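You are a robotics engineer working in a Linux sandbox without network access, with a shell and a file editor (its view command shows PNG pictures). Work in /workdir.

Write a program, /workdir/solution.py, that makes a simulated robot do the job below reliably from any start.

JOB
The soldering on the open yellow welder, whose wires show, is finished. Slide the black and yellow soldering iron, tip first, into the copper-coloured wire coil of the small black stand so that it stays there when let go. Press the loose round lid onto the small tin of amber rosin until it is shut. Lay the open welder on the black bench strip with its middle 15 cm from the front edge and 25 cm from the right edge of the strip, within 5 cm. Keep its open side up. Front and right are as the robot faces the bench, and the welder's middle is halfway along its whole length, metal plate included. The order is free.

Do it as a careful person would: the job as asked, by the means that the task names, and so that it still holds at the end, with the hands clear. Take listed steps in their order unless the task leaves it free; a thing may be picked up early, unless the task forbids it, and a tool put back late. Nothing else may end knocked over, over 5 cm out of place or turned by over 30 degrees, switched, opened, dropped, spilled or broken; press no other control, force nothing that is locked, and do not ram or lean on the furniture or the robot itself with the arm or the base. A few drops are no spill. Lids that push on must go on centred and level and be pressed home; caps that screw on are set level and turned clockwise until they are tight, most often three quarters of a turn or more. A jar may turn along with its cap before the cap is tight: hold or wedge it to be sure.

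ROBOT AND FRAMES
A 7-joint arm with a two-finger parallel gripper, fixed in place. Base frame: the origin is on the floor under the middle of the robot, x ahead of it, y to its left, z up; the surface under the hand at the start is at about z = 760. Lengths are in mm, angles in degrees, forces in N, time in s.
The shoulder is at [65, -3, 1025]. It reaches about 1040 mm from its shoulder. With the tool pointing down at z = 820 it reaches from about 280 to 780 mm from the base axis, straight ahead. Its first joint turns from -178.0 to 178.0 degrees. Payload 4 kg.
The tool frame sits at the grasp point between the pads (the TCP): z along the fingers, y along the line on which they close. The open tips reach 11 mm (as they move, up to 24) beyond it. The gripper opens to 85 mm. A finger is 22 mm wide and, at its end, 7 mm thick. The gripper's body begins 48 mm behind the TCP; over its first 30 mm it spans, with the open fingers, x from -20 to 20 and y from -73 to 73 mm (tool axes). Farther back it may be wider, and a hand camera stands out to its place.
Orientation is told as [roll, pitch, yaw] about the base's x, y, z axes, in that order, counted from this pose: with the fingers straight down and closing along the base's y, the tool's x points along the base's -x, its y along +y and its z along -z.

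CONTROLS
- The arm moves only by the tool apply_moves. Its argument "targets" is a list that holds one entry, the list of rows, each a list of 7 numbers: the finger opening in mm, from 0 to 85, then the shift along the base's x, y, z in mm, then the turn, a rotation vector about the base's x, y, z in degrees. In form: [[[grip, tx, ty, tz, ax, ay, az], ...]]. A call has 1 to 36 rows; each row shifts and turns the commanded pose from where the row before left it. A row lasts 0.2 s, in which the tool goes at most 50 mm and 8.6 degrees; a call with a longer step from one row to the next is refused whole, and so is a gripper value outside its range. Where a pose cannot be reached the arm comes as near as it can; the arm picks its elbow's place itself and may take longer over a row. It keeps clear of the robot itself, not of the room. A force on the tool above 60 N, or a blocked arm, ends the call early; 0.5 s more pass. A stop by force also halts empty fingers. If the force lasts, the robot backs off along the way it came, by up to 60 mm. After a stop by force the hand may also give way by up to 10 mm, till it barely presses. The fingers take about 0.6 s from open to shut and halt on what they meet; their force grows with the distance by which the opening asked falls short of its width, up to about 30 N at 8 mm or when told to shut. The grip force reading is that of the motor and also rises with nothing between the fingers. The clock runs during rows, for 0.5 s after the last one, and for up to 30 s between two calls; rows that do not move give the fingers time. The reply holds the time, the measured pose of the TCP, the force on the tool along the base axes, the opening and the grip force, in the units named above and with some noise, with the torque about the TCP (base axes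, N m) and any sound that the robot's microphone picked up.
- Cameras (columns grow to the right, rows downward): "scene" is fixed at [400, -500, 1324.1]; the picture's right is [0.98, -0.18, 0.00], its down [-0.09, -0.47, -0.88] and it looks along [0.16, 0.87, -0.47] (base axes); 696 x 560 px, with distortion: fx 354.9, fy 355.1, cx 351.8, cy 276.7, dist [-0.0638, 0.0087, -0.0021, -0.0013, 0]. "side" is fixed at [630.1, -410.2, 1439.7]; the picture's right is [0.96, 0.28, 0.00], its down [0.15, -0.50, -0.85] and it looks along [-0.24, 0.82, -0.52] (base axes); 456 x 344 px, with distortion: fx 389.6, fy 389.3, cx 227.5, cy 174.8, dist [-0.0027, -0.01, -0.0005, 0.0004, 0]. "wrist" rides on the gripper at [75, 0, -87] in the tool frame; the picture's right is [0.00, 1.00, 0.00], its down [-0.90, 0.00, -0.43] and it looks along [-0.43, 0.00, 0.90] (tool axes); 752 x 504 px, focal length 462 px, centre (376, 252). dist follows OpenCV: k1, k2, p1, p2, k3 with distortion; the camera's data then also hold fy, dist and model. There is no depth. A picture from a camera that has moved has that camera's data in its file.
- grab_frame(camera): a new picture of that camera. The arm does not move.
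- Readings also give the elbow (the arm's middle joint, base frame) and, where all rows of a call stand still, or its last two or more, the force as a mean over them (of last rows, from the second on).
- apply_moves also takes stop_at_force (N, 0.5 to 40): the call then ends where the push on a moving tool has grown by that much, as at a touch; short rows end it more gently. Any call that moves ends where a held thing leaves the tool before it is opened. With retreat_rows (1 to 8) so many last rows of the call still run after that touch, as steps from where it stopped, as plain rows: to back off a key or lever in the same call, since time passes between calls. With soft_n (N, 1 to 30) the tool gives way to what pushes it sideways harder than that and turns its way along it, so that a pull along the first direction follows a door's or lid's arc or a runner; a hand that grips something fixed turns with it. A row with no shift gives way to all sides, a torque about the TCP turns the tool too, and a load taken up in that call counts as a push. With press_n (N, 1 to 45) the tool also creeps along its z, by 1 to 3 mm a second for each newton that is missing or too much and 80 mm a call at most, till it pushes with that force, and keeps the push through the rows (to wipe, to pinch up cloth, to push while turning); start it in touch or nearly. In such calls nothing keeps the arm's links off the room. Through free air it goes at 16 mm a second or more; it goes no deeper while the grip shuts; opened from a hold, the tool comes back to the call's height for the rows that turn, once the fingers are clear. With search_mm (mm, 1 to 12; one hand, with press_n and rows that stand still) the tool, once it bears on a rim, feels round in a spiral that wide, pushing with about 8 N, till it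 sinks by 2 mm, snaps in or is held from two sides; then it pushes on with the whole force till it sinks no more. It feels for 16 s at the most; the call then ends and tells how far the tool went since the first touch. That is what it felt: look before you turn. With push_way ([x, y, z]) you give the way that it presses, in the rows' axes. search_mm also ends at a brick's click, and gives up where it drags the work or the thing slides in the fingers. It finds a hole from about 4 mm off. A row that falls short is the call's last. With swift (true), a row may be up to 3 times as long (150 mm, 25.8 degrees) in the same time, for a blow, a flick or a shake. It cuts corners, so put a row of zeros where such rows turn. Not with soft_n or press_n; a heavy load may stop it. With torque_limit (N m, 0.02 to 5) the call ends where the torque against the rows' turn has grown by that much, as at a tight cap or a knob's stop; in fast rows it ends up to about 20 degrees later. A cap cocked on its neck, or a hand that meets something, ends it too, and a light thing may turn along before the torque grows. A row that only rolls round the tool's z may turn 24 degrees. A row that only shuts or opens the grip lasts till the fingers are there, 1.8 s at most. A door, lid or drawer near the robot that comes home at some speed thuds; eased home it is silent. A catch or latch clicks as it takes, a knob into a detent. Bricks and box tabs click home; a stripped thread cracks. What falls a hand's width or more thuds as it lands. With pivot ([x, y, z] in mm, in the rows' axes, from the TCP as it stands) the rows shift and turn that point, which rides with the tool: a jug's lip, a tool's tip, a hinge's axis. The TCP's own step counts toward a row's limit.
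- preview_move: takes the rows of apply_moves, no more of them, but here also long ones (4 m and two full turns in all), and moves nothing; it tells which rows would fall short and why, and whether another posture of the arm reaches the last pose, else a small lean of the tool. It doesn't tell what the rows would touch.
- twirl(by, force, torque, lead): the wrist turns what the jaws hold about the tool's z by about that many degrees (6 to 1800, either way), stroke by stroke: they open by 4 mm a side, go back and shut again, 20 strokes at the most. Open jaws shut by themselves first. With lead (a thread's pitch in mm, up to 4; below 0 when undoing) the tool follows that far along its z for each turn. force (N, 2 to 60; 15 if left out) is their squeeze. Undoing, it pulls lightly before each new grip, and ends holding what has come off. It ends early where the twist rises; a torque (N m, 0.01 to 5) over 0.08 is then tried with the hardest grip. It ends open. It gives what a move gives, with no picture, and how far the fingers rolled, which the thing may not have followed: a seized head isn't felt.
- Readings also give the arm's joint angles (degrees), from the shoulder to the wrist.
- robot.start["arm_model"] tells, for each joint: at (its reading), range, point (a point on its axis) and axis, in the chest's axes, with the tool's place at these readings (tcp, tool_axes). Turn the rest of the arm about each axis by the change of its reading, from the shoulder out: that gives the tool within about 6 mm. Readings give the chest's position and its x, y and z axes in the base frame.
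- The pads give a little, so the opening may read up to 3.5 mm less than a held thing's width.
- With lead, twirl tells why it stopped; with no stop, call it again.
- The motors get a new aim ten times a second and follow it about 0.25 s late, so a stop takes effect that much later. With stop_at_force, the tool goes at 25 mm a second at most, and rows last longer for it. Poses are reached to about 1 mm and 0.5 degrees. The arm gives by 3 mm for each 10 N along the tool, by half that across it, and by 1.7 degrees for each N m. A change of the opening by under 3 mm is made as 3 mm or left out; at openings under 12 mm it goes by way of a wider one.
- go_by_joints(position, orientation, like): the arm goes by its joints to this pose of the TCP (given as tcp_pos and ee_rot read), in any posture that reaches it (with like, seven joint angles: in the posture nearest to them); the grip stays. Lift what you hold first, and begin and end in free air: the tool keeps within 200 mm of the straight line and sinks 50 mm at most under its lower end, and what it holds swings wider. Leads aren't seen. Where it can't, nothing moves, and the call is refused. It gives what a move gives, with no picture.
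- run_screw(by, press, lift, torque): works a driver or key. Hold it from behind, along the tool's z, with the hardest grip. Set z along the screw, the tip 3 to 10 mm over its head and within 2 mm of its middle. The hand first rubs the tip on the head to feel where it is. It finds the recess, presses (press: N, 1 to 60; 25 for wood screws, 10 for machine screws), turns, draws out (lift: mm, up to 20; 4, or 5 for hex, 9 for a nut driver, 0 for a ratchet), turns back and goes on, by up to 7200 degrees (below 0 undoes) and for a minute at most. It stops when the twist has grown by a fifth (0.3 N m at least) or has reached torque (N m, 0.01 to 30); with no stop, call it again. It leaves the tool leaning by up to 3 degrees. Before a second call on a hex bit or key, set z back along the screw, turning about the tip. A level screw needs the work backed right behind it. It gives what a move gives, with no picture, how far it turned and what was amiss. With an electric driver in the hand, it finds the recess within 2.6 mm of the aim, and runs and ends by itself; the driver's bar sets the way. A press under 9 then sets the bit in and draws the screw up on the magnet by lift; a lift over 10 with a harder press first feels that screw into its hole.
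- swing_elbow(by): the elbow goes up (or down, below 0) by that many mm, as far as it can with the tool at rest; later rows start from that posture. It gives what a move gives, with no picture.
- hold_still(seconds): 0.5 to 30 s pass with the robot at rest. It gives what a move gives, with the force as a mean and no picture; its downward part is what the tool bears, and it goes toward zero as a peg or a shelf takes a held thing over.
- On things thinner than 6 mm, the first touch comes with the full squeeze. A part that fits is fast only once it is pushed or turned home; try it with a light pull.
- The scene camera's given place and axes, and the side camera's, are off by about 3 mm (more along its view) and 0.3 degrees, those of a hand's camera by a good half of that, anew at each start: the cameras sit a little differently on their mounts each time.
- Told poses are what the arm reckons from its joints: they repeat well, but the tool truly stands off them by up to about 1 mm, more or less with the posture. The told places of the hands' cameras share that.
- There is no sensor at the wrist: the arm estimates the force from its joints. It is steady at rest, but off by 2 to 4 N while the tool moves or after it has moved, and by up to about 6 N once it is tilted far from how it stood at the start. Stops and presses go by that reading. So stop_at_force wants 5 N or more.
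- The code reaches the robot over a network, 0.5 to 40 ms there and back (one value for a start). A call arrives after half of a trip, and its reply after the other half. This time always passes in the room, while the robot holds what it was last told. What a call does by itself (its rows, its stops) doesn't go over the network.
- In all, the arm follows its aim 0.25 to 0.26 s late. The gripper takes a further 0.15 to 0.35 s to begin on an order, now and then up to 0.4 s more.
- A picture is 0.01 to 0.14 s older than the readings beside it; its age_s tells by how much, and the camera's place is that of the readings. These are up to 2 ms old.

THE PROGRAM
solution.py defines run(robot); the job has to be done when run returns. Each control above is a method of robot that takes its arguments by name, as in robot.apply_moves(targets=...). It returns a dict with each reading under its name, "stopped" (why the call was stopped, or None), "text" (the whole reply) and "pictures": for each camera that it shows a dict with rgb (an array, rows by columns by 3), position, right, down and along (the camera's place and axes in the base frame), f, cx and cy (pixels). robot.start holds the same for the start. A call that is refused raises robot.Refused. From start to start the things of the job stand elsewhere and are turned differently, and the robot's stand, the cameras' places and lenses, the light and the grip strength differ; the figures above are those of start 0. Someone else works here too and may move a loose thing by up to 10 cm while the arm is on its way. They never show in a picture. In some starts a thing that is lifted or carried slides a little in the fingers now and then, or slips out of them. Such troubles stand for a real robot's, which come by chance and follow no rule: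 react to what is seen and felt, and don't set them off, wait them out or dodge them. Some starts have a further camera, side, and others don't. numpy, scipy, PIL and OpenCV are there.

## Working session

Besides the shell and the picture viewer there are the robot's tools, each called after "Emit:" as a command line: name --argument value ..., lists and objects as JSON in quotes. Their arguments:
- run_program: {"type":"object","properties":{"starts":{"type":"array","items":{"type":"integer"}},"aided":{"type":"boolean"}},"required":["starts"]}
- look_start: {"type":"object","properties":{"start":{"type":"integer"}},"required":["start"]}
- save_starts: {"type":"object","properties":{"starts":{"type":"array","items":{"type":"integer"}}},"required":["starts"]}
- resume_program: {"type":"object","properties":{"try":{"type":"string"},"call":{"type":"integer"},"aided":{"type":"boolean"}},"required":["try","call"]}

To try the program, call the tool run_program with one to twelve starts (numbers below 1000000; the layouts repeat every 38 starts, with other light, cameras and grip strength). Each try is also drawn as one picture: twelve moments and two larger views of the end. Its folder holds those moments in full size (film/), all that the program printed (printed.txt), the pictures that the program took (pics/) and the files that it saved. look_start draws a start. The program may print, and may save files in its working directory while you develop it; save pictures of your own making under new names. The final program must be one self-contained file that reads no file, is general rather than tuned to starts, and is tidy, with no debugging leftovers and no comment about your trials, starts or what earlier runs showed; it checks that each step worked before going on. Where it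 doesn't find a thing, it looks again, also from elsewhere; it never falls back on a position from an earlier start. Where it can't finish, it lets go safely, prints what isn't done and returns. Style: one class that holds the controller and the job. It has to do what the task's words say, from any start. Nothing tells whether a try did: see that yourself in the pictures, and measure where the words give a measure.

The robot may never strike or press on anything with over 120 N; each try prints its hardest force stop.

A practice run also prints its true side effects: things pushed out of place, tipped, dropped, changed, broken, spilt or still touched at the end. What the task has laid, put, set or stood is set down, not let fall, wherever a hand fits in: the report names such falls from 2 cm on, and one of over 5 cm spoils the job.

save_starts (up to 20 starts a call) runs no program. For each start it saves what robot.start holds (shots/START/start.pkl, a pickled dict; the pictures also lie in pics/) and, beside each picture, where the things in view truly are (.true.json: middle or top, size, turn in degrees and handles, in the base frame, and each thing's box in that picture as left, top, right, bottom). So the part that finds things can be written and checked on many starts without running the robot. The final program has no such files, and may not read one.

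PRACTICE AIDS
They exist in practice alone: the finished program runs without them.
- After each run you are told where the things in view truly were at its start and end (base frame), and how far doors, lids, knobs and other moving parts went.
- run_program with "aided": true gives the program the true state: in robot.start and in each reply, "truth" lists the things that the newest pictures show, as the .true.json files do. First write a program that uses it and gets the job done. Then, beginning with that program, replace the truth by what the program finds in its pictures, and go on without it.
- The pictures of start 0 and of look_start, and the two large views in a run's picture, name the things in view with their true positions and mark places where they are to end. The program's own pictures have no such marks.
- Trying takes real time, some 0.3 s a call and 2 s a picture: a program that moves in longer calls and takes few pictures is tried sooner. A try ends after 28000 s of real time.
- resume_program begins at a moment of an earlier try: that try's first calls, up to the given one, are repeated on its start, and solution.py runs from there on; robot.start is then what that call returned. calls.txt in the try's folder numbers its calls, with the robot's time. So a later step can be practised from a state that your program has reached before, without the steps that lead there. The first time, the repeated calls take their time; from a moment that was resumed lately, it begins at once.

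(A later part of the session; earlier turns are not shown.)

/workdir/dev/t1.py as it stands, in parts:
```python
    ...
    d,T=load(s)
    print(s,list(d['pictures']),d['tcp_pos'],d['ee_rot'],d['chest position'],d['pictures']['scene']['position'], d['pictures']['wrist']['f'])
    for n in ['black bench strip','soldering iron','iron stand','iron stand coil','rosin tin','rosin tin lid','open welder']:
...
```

```bash
cd /workdir/dev; cat > mont.py <<'E'
import sys,cv2,numpy as np
def mont(files,out,cols=3,w=None):
    ims=[cv2.imread(f) if isinstance(f,str) else f for f in files]
    if w: ims=[cv2.resize(i,(w,int(i.shape[0]*w/i.shape[1])),interpolation=cv2.INTER_AREA if w<i.shape[1] else cv2.INTER_CUBIC) for i in ims]
    H=max(i.shape[0] for i in ims);W=max(i.shape[1] for i in ims)
    rows=(len(ims)+cols-1)//cols
    M=np.zeros((rows*H,cols*W,3),np.uint8)
    for k,i in enumerate(ims):
        if i.ndim==2: i=cv2.cvtColor(i,cv2.COLOR_GRAY2BGR)
        M[k//cols*H:k//cols*H+i.shape[0],k%cols*W:k%cols*W+i.shape[1]]=i
    cv2.imwrite(out,M)
if __name__=='__main__':
    mont(sys.argv[4:],sys.argv[1],int(sys.argv[2]),int(sys.argv[3]))
E
cd ..; python3 dev/mont.py pics/a.png 3 600 shots/{0,1,2,3,4,5,6,7,8}/pics/000_scene.png;  python3 dev/mont.py pics/b.png 3 640 shots/{0,1,2,3,4,5,6,7,8,9,10,11}/pics/000_wrist.png
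```

```text
(no output)
```

View /workdir/pics/a.png

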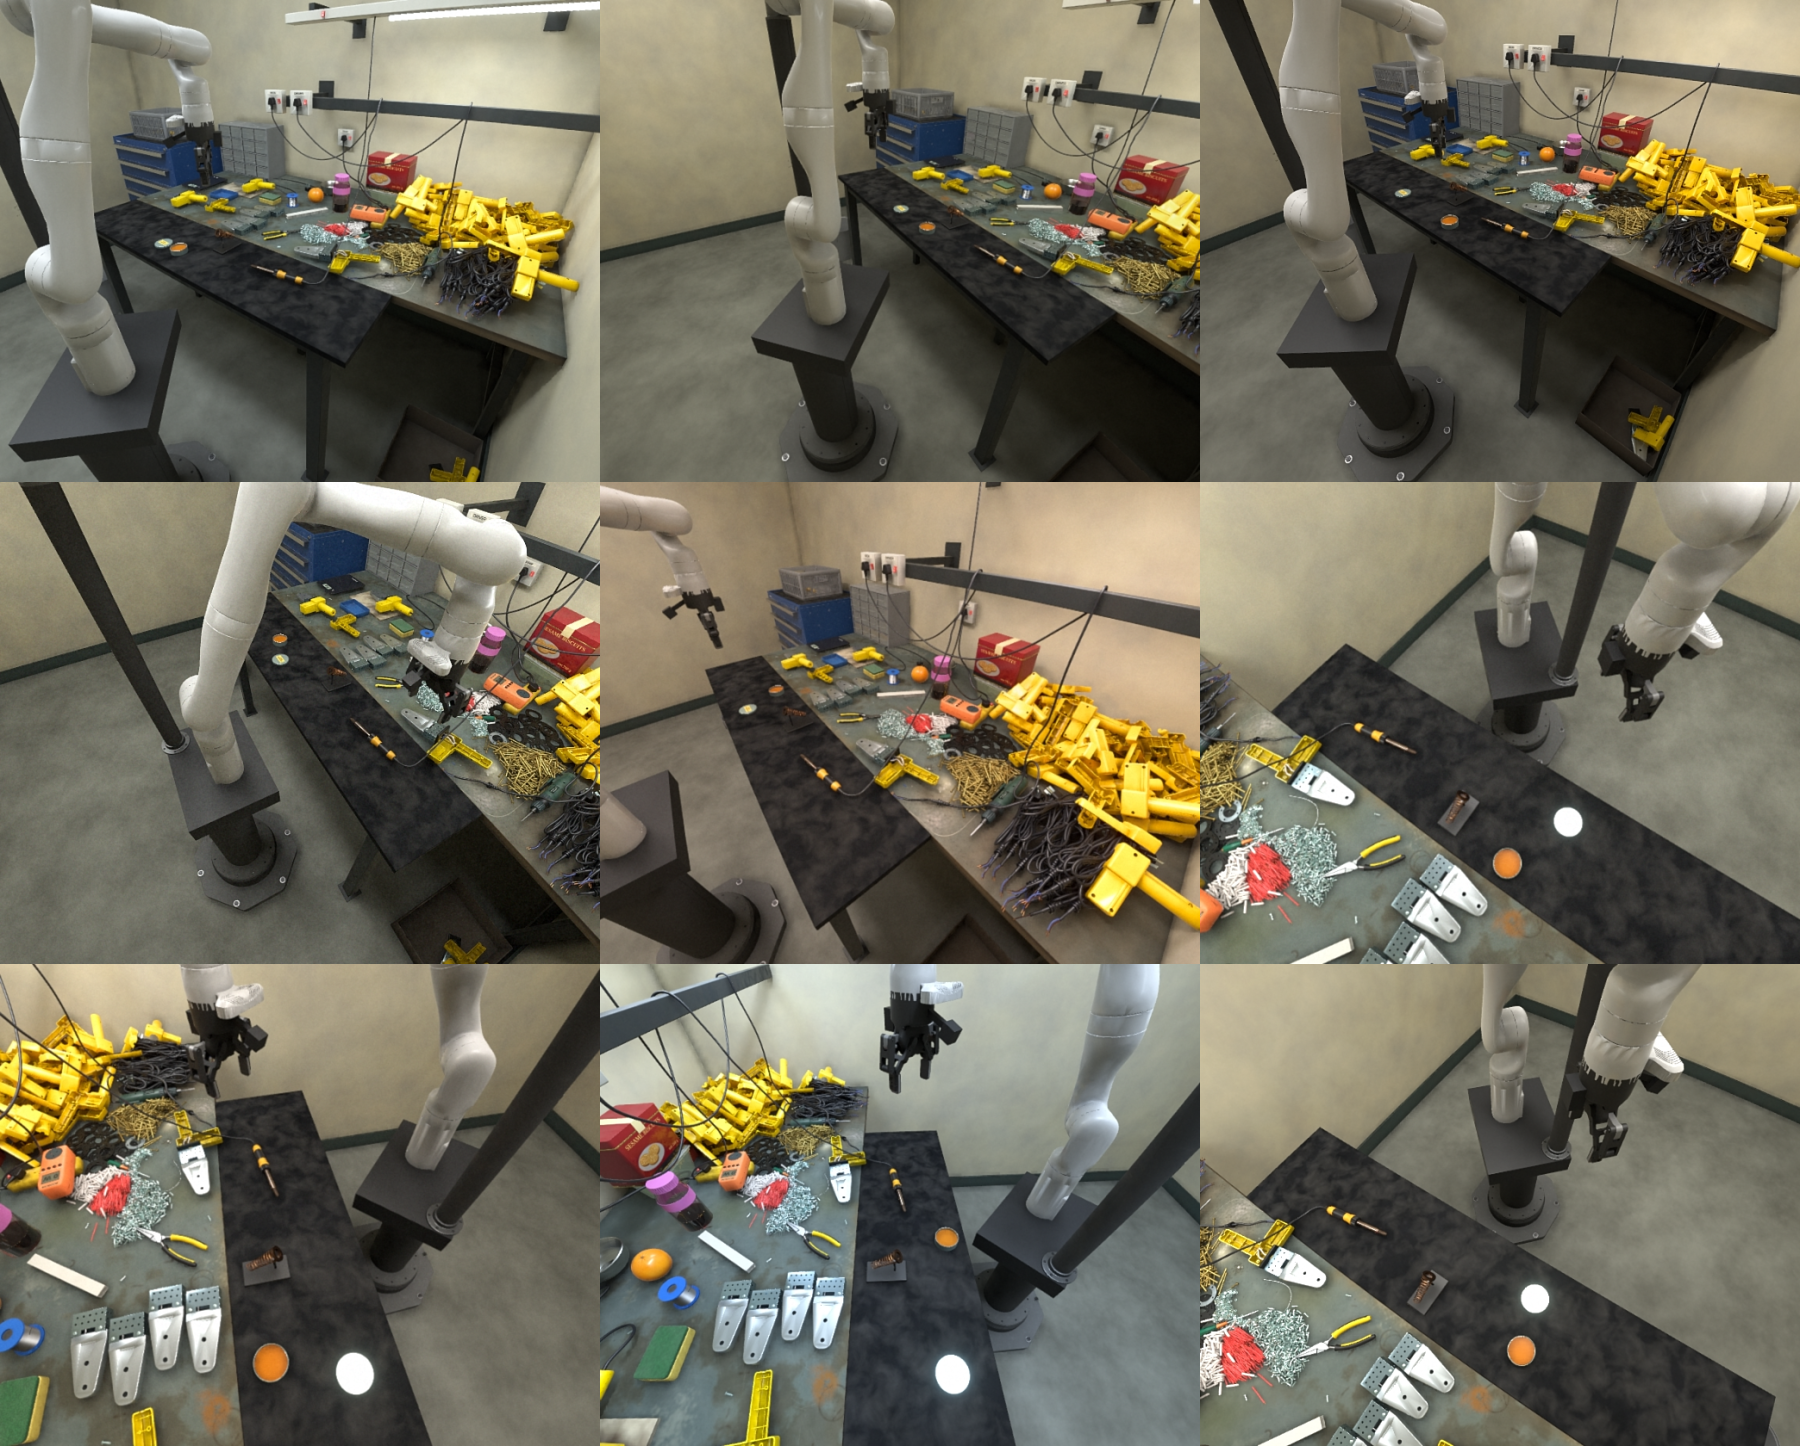

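View /workdir/pics/b.png

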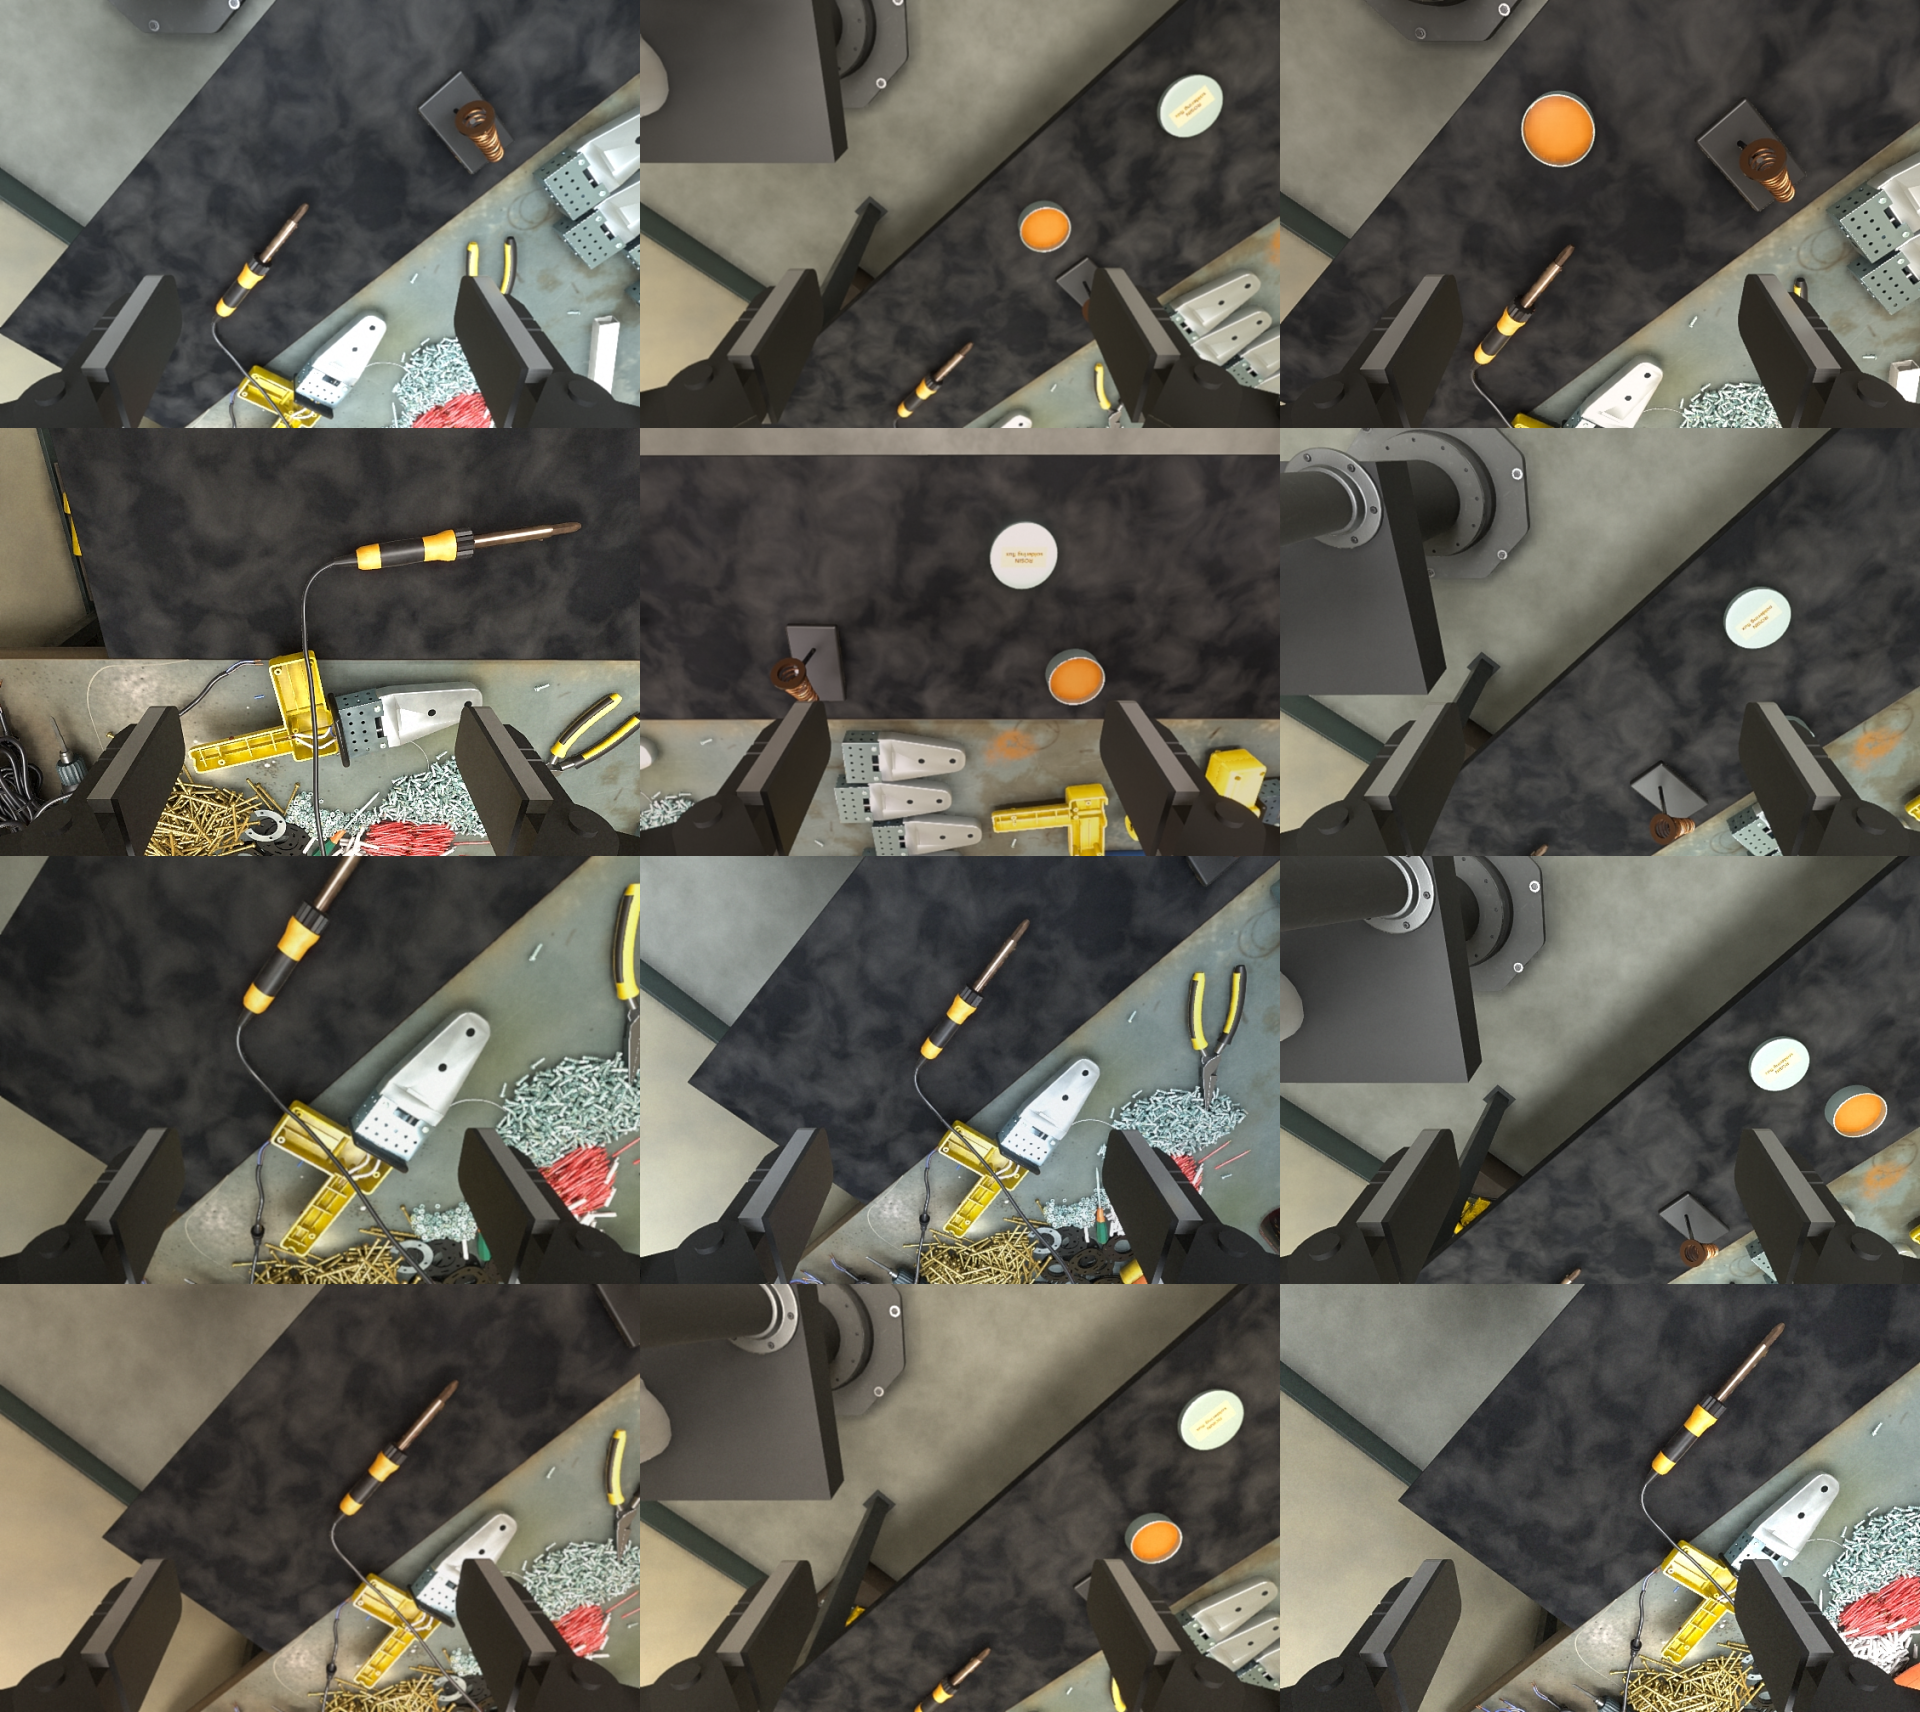

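```bash
cd /workdir; cat > dev/ctl.py <<'E'
import numpy as np, cv2, pickle, time
from scipy.spatial.transform import Rotation as Rot
R0=np.diag([-1.,1,-1])
def unit(v): v=np.asarray(v,float); return v/np.linalg.norm(v)
def dirv(a): return np.array([np.cos(np.radians(a)),np.sin(np.radians(a)),0])
def tool(az,tilt=0):
    """camera side toward azimuth az; tilt>0 swings the fingers toward the camera side"""
    d=dirv(az); up=np.array([0,0,1.]); t=np.radians(tilt)
    z=-up*np.cos(t)+d*np.sin(t); x=d*np.cos(t)+up*np.sin(t)
    return np.column_stack([x,np.cross(z,x),z])
class C:
    def __init__(s,robot):
        s.r=robot; s.T={}; s.take(robot.start); s.shots=[]; s.grip=85
    def take(s,o):
        s.o=o
        for t in o.get('truth',[]) or []: s.T[t['name']]=t
        if 'tcp_pos' in o:
            s.p=np.array(o['tcp_pos'],float); s.R=Rot.from_euler('xyz',o['ee_rot'],degrees=True).as_matrix()@R0
        return o
    def rows(s,p,R,v=45,w=8):
        d=np.asarray(p,float)-s.p; rv=Rot.from_matrix(R@s.R.T).as_rotvec(degrees=True)
        n=int(max(1,np.ceil(np.linalg.norm(d)/v),np.ceil(np.linalg.norm(rv)/w)))
        return [[s.grip,*(d/n),*(rv/n)]]*n
    def go(s,p,R=None,v=45,w=8,**k):
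        rows=s.rows(p,s.R if R is None else R,v,w)
        for i in range(0,len(rows),36):
            o=s.take(s.r.apply_moves(targets=[[[float(x) for x in r] for r in rows[i:i+36]]],**k))
            if o['stopped']: break
        print('go',np.round(p,1),'->',o['tcp_pos'],o['ee_rot'],'F',o['contact_force'],'q',o['joint angles'],o['stopped'],list(o['pictures']),o['t'])
        return o
    def setgrip(s,g,n=1):
        s.grip=g
        o=s.take(s.r.apply_moves(targets=[[[g,0,0,0,0,0,0]]*n]))
        print('grip',o['text'].replace('\n',' | '))
        return o
    def shot(s,tag,cam='wrist'):
        o=s.r.grab_frame(camera=cam); 
        for t in o.get('truth',[]) or []: s.T[t['name']]=t
        s.shots.append(dict(tag=tag,pic=o['pictures'][cam],truth=o.get('truth'),p=s.p,R=s.R)); return o
    def look(s,tag,tgt,az,tilt,dist):
        R=tool(az,tilt); al=R@np.array([-0.43,0,0.903]); 
        ray=unit(al-0.2*(R@np.array([-0.903,0,-0.43])))
        cam=np.asarray(tgt,float)-ray*dist
        s.go(cam-R@np.array([75,0,-87.]),R); return s.shot(tag)
    def save(s): pickle.dump(s.shots,open('shots.pkl','wb'))
E
cat dev/ctl.py > solution.py; cat >> solution.py <<'E'
def run(robot):
    c=C(robot)
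    print(robot.start['truth'], [m for m in dir(robot)])
    c.go(c.p,tool(120)); c.go(c.p,tool(45))
    print(c.o['text'])
    o=c.shot('a'); print(o['text'], o.keys())
    print(robot.preview_move(targets=[[[85,400,400,0,0,0,0]]]))
    st=np.array(c.T['iron stand']['centre'])
    c.look('stand',st,45,14,260)
    c.look('stand',st,45,14,190)
    c.look('stand',st+[0,0,20],45,50,180)
    c.shot('sc','scene')
    c.go(c.p+[0,0,80])
    c.look('stand',st,135,14,260)
    c.look('stand',st+[0,0,10],135,60,200)
    c.shot('sc','scene')
    c.go(c.p+[0,0,80])
    c.look('iron',c.T['soldering iron']['centre'],45,14,260)
    c.look('tin',c.T['rosin tin']['centre'],70,0,280)
    c.look('tin',c.T['rosin tin']['centre'],70,0,170)
    c.look('lid',c.T['rosin tin lid']['centre'],70,0,170)
    c.look('lid',c.T['rosin tin lid']['centre'],90,50,200)
    c.go(c.p+[0,0,180],tool(60))
    c.look('welder',c.T['open welder']['centre'],45,40,400)
    c.look('welder',c.T['open welder']['centre'],45,35,280)
    c.shot('sc','scene')
    c.save()
E
```

```text
(no output)
```

Emit:
run_program --starts '[0]' --aided true

```text
start 0: the program ran to its end; ended at 40 s after 34 calls; force stops 0; side effects: none; picture: runs/003_start0/film.png
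truly, at the start (base frame, mm): soldering iron middle [462.0, 290.0, 773.0], turned 54.0 degrees; iron stand coil top [318.0, 530.0, 795.0], turned -136.0 degrees; rosin tin middle [125.0, 513.0, 770.0], turned -166.0 degrees; open welder middle [646.0, 330.0, 786.0], turned -34.0 degrees; black bench strip top [187.0, 527.0, 760.0], turned -45.0 degrees; iron stand middle [297.0, 509.0, 804.0], turned -45.0 degrees; short screw middle [484.0, 477.0, 762.0], turned -25.0 degrees; long-nose pliers middle [516.0, 564.0, 766.0], turned 10.0 degrees; heater plate middle [322.0, 664.0, 771.0], turned -47.0 degrees; pliers handle middle [488.0, 587.0, 766.0], turned to 0.0 degrees (shut 0.0, open 28.0); rosin tin lid middle [57.0, 580.0, 764.0], turned -45.0 degrees
truly, at the end (base frame, mm): soldering iron middle [462.0, 290.0, 773.0], turned 54.0 degrees; iron stand coil top [318.0, 530.0, 795.0], turned -136.0 degrees; rosin tin middle [125.0, 513.0, 770.0], turned -166.0 degrees; open welder middle [646.0, 330.0, 786.0], turned -34.0 degrees; black bench strip top [187.0, 527.0, 760.0], turned -45.0 degrees; stripped cord end middle [690.0, 241.0, 763.0], turned 162.0 degrees; insulation offcut middle [703.0, 278.0, 761.0], turned -33.0 degrees; cord tail middle [745.0, 232.0, 766.0]; solder wire middle [661.0, 431.0, 761.0], turned -45.0 degrees; strain relief middle [800.0, 227.0, 768.0], turned -6.0 degrees; housing screw middle [614.0, 476.0, 762.0], turned 85.0 degrees; short screw middle [484.0, 477.0, 762.0], turned -25.0 degrees; housing screw middle [603.0, 492.0, 762.0], turned 42.0 degrees; short screw middle [650.0, 482.0, 762.0], turned -28.0 degrees; short screw middle [585.0, 502.0, 762.0], turned -49.0 degrees; long bolt middle [786.0, 403.0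, 763.0], turned -154.0 degrees
truly, parts that move: pliers handle turns from 0 (shut) to 28 (open) degrees: 0 at the start, 0 to 0 on the way, 0 at the end
766.0], 'moves': 'turns', 'axis': [0.0, 0.0, -1.0], 'pivot': [544.0, 580.0, 762.0], 'now': 0.0, 'shut_open': [0.0, 28.0]}, {'name': 'rosin tin lid', 'centre': [57.0, 580.0, 764.0], 'size': [66.0, 65.0, 8.0], 'yaw': -45.0, 'tilt': 0, 'foot_top_z': [760.0, 768.0]}], 'pictures': {}}
go [260.9 472.9 961.4] -> [261.7, 472.5, 961.4] [0.4, 13.7, -135.1] F [-0.3, 1.3, 1.1] q [83.6, 24.2, 18.8, 94.7, -2.8, 49.8, -20.7] None [] 6.2
go [260.8 472.8 891.4] -> [260.3, 473.0, 891.5] [0.0, 14.2, -134.6] F [-0.8, 0.5, 0.5] q [82.0, 29.2, 16.7, 101.6, -4.3, 37.2, -19.7] None [] 7.2
go [235.5 447.5 856.5] -> [235.0, 447.3, 856.9] [-0.9, 50.0, -135.7] F [0.7, 0.6, -2.5] q [44.1, 62.4, -69.1, 136.8, 121.0, 92.3, -139.9] None [] 12.9
go [235.  447.3 936.9] -> [235.5, 447.4, 937.5] [-0.7, 49.9, -135.6] F [0.9, 1.0, -2.0] q [36.9, 51.2, -81.2, 132.9, 108.2, 86.3, -128.9] None [] 13.9
go [333.1 472.9 961.4] -> [332.4, 471.9, 960.4] [0.0, 14.5, -44.7] F [-1.9, 2.1, 0.7] q [18.9, 66.9, -95.6, 75.1, 59.9, 89.3, 37.4] None [] 17.5
go [371.7 434.3 844.9] -> [371.9, 434.4, 845.2] [0.2, 60.0, -45.0] F [0.9, 5.2, 1.7] q [-4.5, 104.8, -106.2, 80.9, 54.6, 73.9, 64.2] None [] 19.3
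go [371.9 434.4 925.2] -> [371.5, 435.0, 925.0] [0.1, 59.6, -45.1] F [-1.1, 3.8, 2.3] q [-3.5, 97.3, -110.0, 80.4, 50.1, 76.1, 58.9] None [] 20.5
go [425.9 253.9 930.4] -> [427.1, 253.4, 930.9] [-0.2, 14.2, -135.1] F [-0.5, 0.9, -0.9] q [-17.5, 46.2, -84.1, 109.5, 58.5, 61.5, -41.9] None [] 23.6
go [122.8 506.9 954.5] -> [122.0, 508.0, 953.5] [0.2, -0.3, -109.8] F [0.2, 1.1, 1.8] q [49.0, 52.0, -73.7, 78.8, 49.4, 84.8, -50.0] None [] 26.0
go [113.6 481.6 847.8] -> [113.7, 481.2, 846.9] [-0.3, 0.1, -110.0] F [-0.1, 1.6, 0.4] q [47.2, 57.4, -69.2, 93.9, 56.6, 70.1, -59.0] None [] 27.2
go [ 45.6 548.6 841.8] -> [45.8, 548.8, 842.9] [0.1, 0.0, -110.0] F [-0.8, 0.4, 0.0] q [61.4, 61.7, -66.1, 79.4, 56.6, 74.9, -60.1] None [] 28.4
go [ 57.  481.3 812.7] -> [57.1, 481.6, 812.8] [-0.4, 50.0, -90.2] F [-0.8, 2.4, 0.1] q [50.0, 68.7, -61.1, 143.3, 150.9, 75.9, -123.2] None [] 30.9
go [ 57.1 481.6 992.8] -> [56.6, 481.8, 993.3] [0.1, 0.0, -120.0] F [-0.4, 0.7, 0.8] q [52.6, 48.5, -79.5, 81.1, 47.6, 88.3, -69.0] None [] 33.8
go [ 521.6  205.6 1031.1] -> [522.1, 206.9, 1030.0] [0.1, 40.0, -135.0] F [-0.6, 2.2, -1.4] q [-39.0, 61.6, -110.8, 113.0, 80.8, 64.1, -40.7] None [] 37.7
go [567.4 251.4 933.4] -> [568.7, 250.4, 934.0] [-0.1, 35.0, -135.0] F [-0.2, 0.5, -1.9] q [-27.0, 68.0, -96.0, 107.7, 90.1, 61.3, -42.7] None [] 39.6
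```

```bash
cd /workdir; ls -R runs/003_start0; cut -c1-700 runs/003_start0/printed.txt | head -50; cat runs/003_start0/calls.txt | cut -c1-200 | head; python3 dev/mont.py pics/a.png 2 752 $(ls runs/003_start0/pics/*wrist.png | sed -n 2,7p); python3 dev/mont.py pics/b.png 2 752 $(ls runs/003_start0/pics/*wrist.png | sed -n 8,15p)
```

```text
runs/003_start0:
calls.txt
film
film.png
pics
printed.txt
shots.pkl
solution.py

runs/003_start0/film:
00_0s.png
01_6s.png
02_13s.png
03_13s.png
04_19s.png
05_19s.png
06_19s.png
07_26s.png
08_34s.png
09_40s.png
10_40s.png
11_40s.png

runs/003_start0/pics:
000_scene.json
000_scene.png
000_side.json
000_side.png
000_wrist.json
000_wrist.png
003_wrist.json
003_wrist.png
007_wrist.json
007_wrist.png
009_wrist.json
009_wrist.png
012_wrist.json
012_wrist.png
013_scene.json
013_scene.png
016_wrist.json
016_wrist.png
019_wrist.json
019_wrist.png
020_scene.json
020_scene.png
023_wrist.json
023_wrist.png
026_wrist.json
026_wrist.png
028_wrist.json
028_wrist.png
030_wrist.json
030_wrist.png
032_wrist.json
032_wrist.png
036_wrist.json
036_wrist.png
039_wrist.json
039_wrist.png
040_scene.json
040_scene.png
[{'name': 'soldering iron', 'centre': [462.0, 290.0, 773.0], 'size': [26.0, 26.0, 202.0], 'yaw': 54.0, 'tilt': 92, 'foot_top_z': [755.0, 792.0]}, {'name': 'iron stand coil', 'top': [318.0, 530.0, 795.0], 'size': [12.0, 12.0], 'yaw': -136.0}, {'name': 'rosin tin', 'centre': [125.0, 513.0, 770.0], 'size': [60.0, 60.0, 20.0], 'yaw': -166.0, 'tilt': 0, 'foot_top_z': [760.0, 780.0]}, {'name': 'open welder', 'centre': [646.0, 330.0, 786.0], 'size': [301.0, 121.0, 52.0], 'yaw': -34.0, 'tilt': 7, 'foot_top_z': [742.0, 829.0]}, {'name': 'black bench strip', 'top': [187.0, 527.0, 760.0], 'size': [1340.0, 270.0], 'yaw': -45.0}, {'name': 'iron stand', 'centre':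 [297.0, 509.0, 804.0], 'size': [56.0, 97.0
go [ 283.8  361.9 1074.7] -> [283.7, 361.8, 1074.7] [-0.1, 0.1, -60.2] F [0.2, 0.9, 1.0] q [62.5, 15.7, 6.3, 82.6, -1.9, 81.8, 63.6] None [] 2.2
go [ 283.7  361.8 1074.7] -> [283.5, 362.0, 1074.7] [0.0, 0.0, -134.9] F [0.8, 1.2, 0.3] q [72.1, 15.8, 19.1, 83.1, -5.2, 81.9, -7.8] None [] 4.8
t: 4.8
tcp_pos: [283.5, 362.0, 1074.7]
ee_rot: [0.0, 0.0, -134.9]
contact_force: [0.8, 1.2, 0.3]
ft_torque: [-0.18, 0.3, 0.11]
gripper_width: 85.3
gripper_force: 0.1
joint angles: [72.1, 15.8, 19.1, 83.1, -5.2, 81.9, -7.8]
elbow: [101.0, 109.1, 1429.0]
joints allow a turn about the tool's z of: [180.0, -190.0]
chest position: [0.3, -0.1, 1024.9]
chest axes: [[1.0, 0.0, 0.0], [0.0, 1.0, 0.0], [0.0, 0.0, 1.0]]
taken dict_keys(['stopped', 'text', 'taken', 'truth', 'pictures'])
{'stopped': None, 'text': 'would fall short: row 1 (row 1: joint 4, 6 at its end (1 is at the shoulder); short by 344.0 mm and 0.0 degrees; no clear posture reaches the last pose from here)', 'would fall short': 'row 1 (row 1: joint 4, 6 at its end (1 is at the shoulder); short by 344.0 mm and 0.0 degrees; no clear posture reaches the last pose from here)', 'truth': [{'name': 'soldering iron', 'centre': [462.0, 290.0, 773.0], 'size': [26.0, 26.0, 202.0], 'yaw': 54.0, 'tilt': 92, 'foot_top_z': [755.0, 792.0]}, {'name': 'iron stand coil', 'top': [318.0, 530.0, 795.0], 'size': [12.0, 12.0], 'yaw': -136.0}, {'name': 'rosin tin', 'centre': [125.0, 513.0, 770.0], 'size': [60.0, 60.0, 20.0], 'yaw':
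go [260.9 472.9 961.4] -> [261.7, 472.5, 961.4] [0.4, 13.7, -135.1] F [-0.3, 1.3, 1.1] q [83.6, 24.2, 18.8, 94.7, -2.8, 49.8, -20.7] None [] 6.2
go [260.8 472.8 891.4] -> [260.3, 473.0, 891.5] [0.0, 14.2, -134.6] F [-0.8, 0.5, 0.5] q [82.0, 29.2, 16.7, 101.6, -4.3, 37.2, -19.7] None [] 7.2
go [235.5 447.5 856.5] -> [235.0, 447.3, 856.9] [-0.9, 50.0, -135.7] F [0.7, 0.6, -2.5] q [44.1, 62.4, -69.1, 136.8, 121.0, 92.3, -139.9] None [] 12.9
go [235.  447.3 936.9] -> [235.5, 447.4, 937.5] [-0.7, 49.9, -135.6] F [0.9, 1.0, -2.0] q [36.9, 51.2, -81.2, 132.9, 108.2, 86.3, -128.9] None [] 13.9
go [333.1 472.9 961.4] -> [332.4, 471.9, 960.4] [0.0, 14.5, -44.7] F [-1.9, 2.1, 0.7] q [18.9, 66.9, -95.6, 75.1, 59.9, 89.3, 37.4] None [] 17.5
go [371.7 434.3 844.9] -> [371.9, 434.4, 845.2] [0.2, 60.0, -45.0] F [0.9, 5.2, 1.7] q [-4.5, 104.8, -106.2, 80.9, 54.6, 73.9, 64.2] None [] 19.3
go [371.9 434.4 925.2] -> [371.5, 435.0, 925.0] [0.1, 59.6, -45.1] F [-1.1, 3.8, 2.3] q [-3.5, 97.3, -110.0, 80.4, 50.1, 76.1, 58.9] None [] 20.5
go [425.9 253.9 930.4] -> [427.1, 253.4, 930.9] [-0.2, 14.2, -135.1] F [-0.5, 0.9, -0.9] q [-17.5, 46.2, -84.1, 109.5, 58.5, 61.5, -41.9] None [] 23.6
go [122.8 506.9 954.5] -> [122.0, 508.0, 953.5] [0.2, -0.3, -109.8] F [0.2, 1.1, 1.8] q [49.0, 52.0, -73.7, 78.8, 49.4, 84.8, -50.0] None [] 26.0
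go [113.6 481.6 847.8] -> [113.7, 481.2, 846.9] [-0.3, 0.1, -110.0] F [-0.1, 1.6, 0.4] q [47.2, 57.4, -69.2, 93.9, 56.6, 70.1, -59.0] None [] 27.2
go [ 45.6 548.6 841.8] -> [45.8, 548.8, 842.9] [0.1, 0.0, -110.0] F [-0.8, 0.4, 0.0] q [61.4, 61.7, -66.1, 79.4, 56.6, 74.9, -60.1] None [] 28.4
go [ 57.  481.3 812.7] -> [57.1, 481.6, 812.8] [-0.4, 50.0, -90.2] F [-0.8, 2.4, 0.1] q [50.0, 68.7, -61.1, 143.3, 150.9, 75.9, -123.2] None [] 30.9
go [ 57.1 481.6 992.8] -> [56.6, 481.8, 993.3] [0.1, 0.0, -120.0] F [-0.4, 0.7, 0.8] q [52.6, 48.5, -79.5, 81.1, 47.6, 88.3, -69.0] None [] 33.8
go [ 521.6  205.6 1031.1] -> [522.1, 206.9, 1030.0] [0.1, 40.0, -135.0] F [-0.6, 2.2, -1.4] q [-39.0, 61.6, -110.8, 113.0, 80.8, 64.1, -40.7] None [] 37.7
go [567.4 251.4 933.4] -> [568.7, 250.4, 934.0] [-0.1, 35.0, -135.0] F [-0.2, 0.5, -1.9] q [-27.0, 68.0, -96.0, 107.7, 90.1, 61.3, -42.7] None [] 39.6
1 2.2 s apply_moves
2 4.8 s apply_moves
3 4.8 s grab_frame
4 4.9 s preview_move
5 6.2 s apply_moves
6 6.3 s grab_frame
7 7.2 s apply_moves
8 7.3 s grab_frame
9 12.9 s apply_moves
10 12.9 s grab_frame
```

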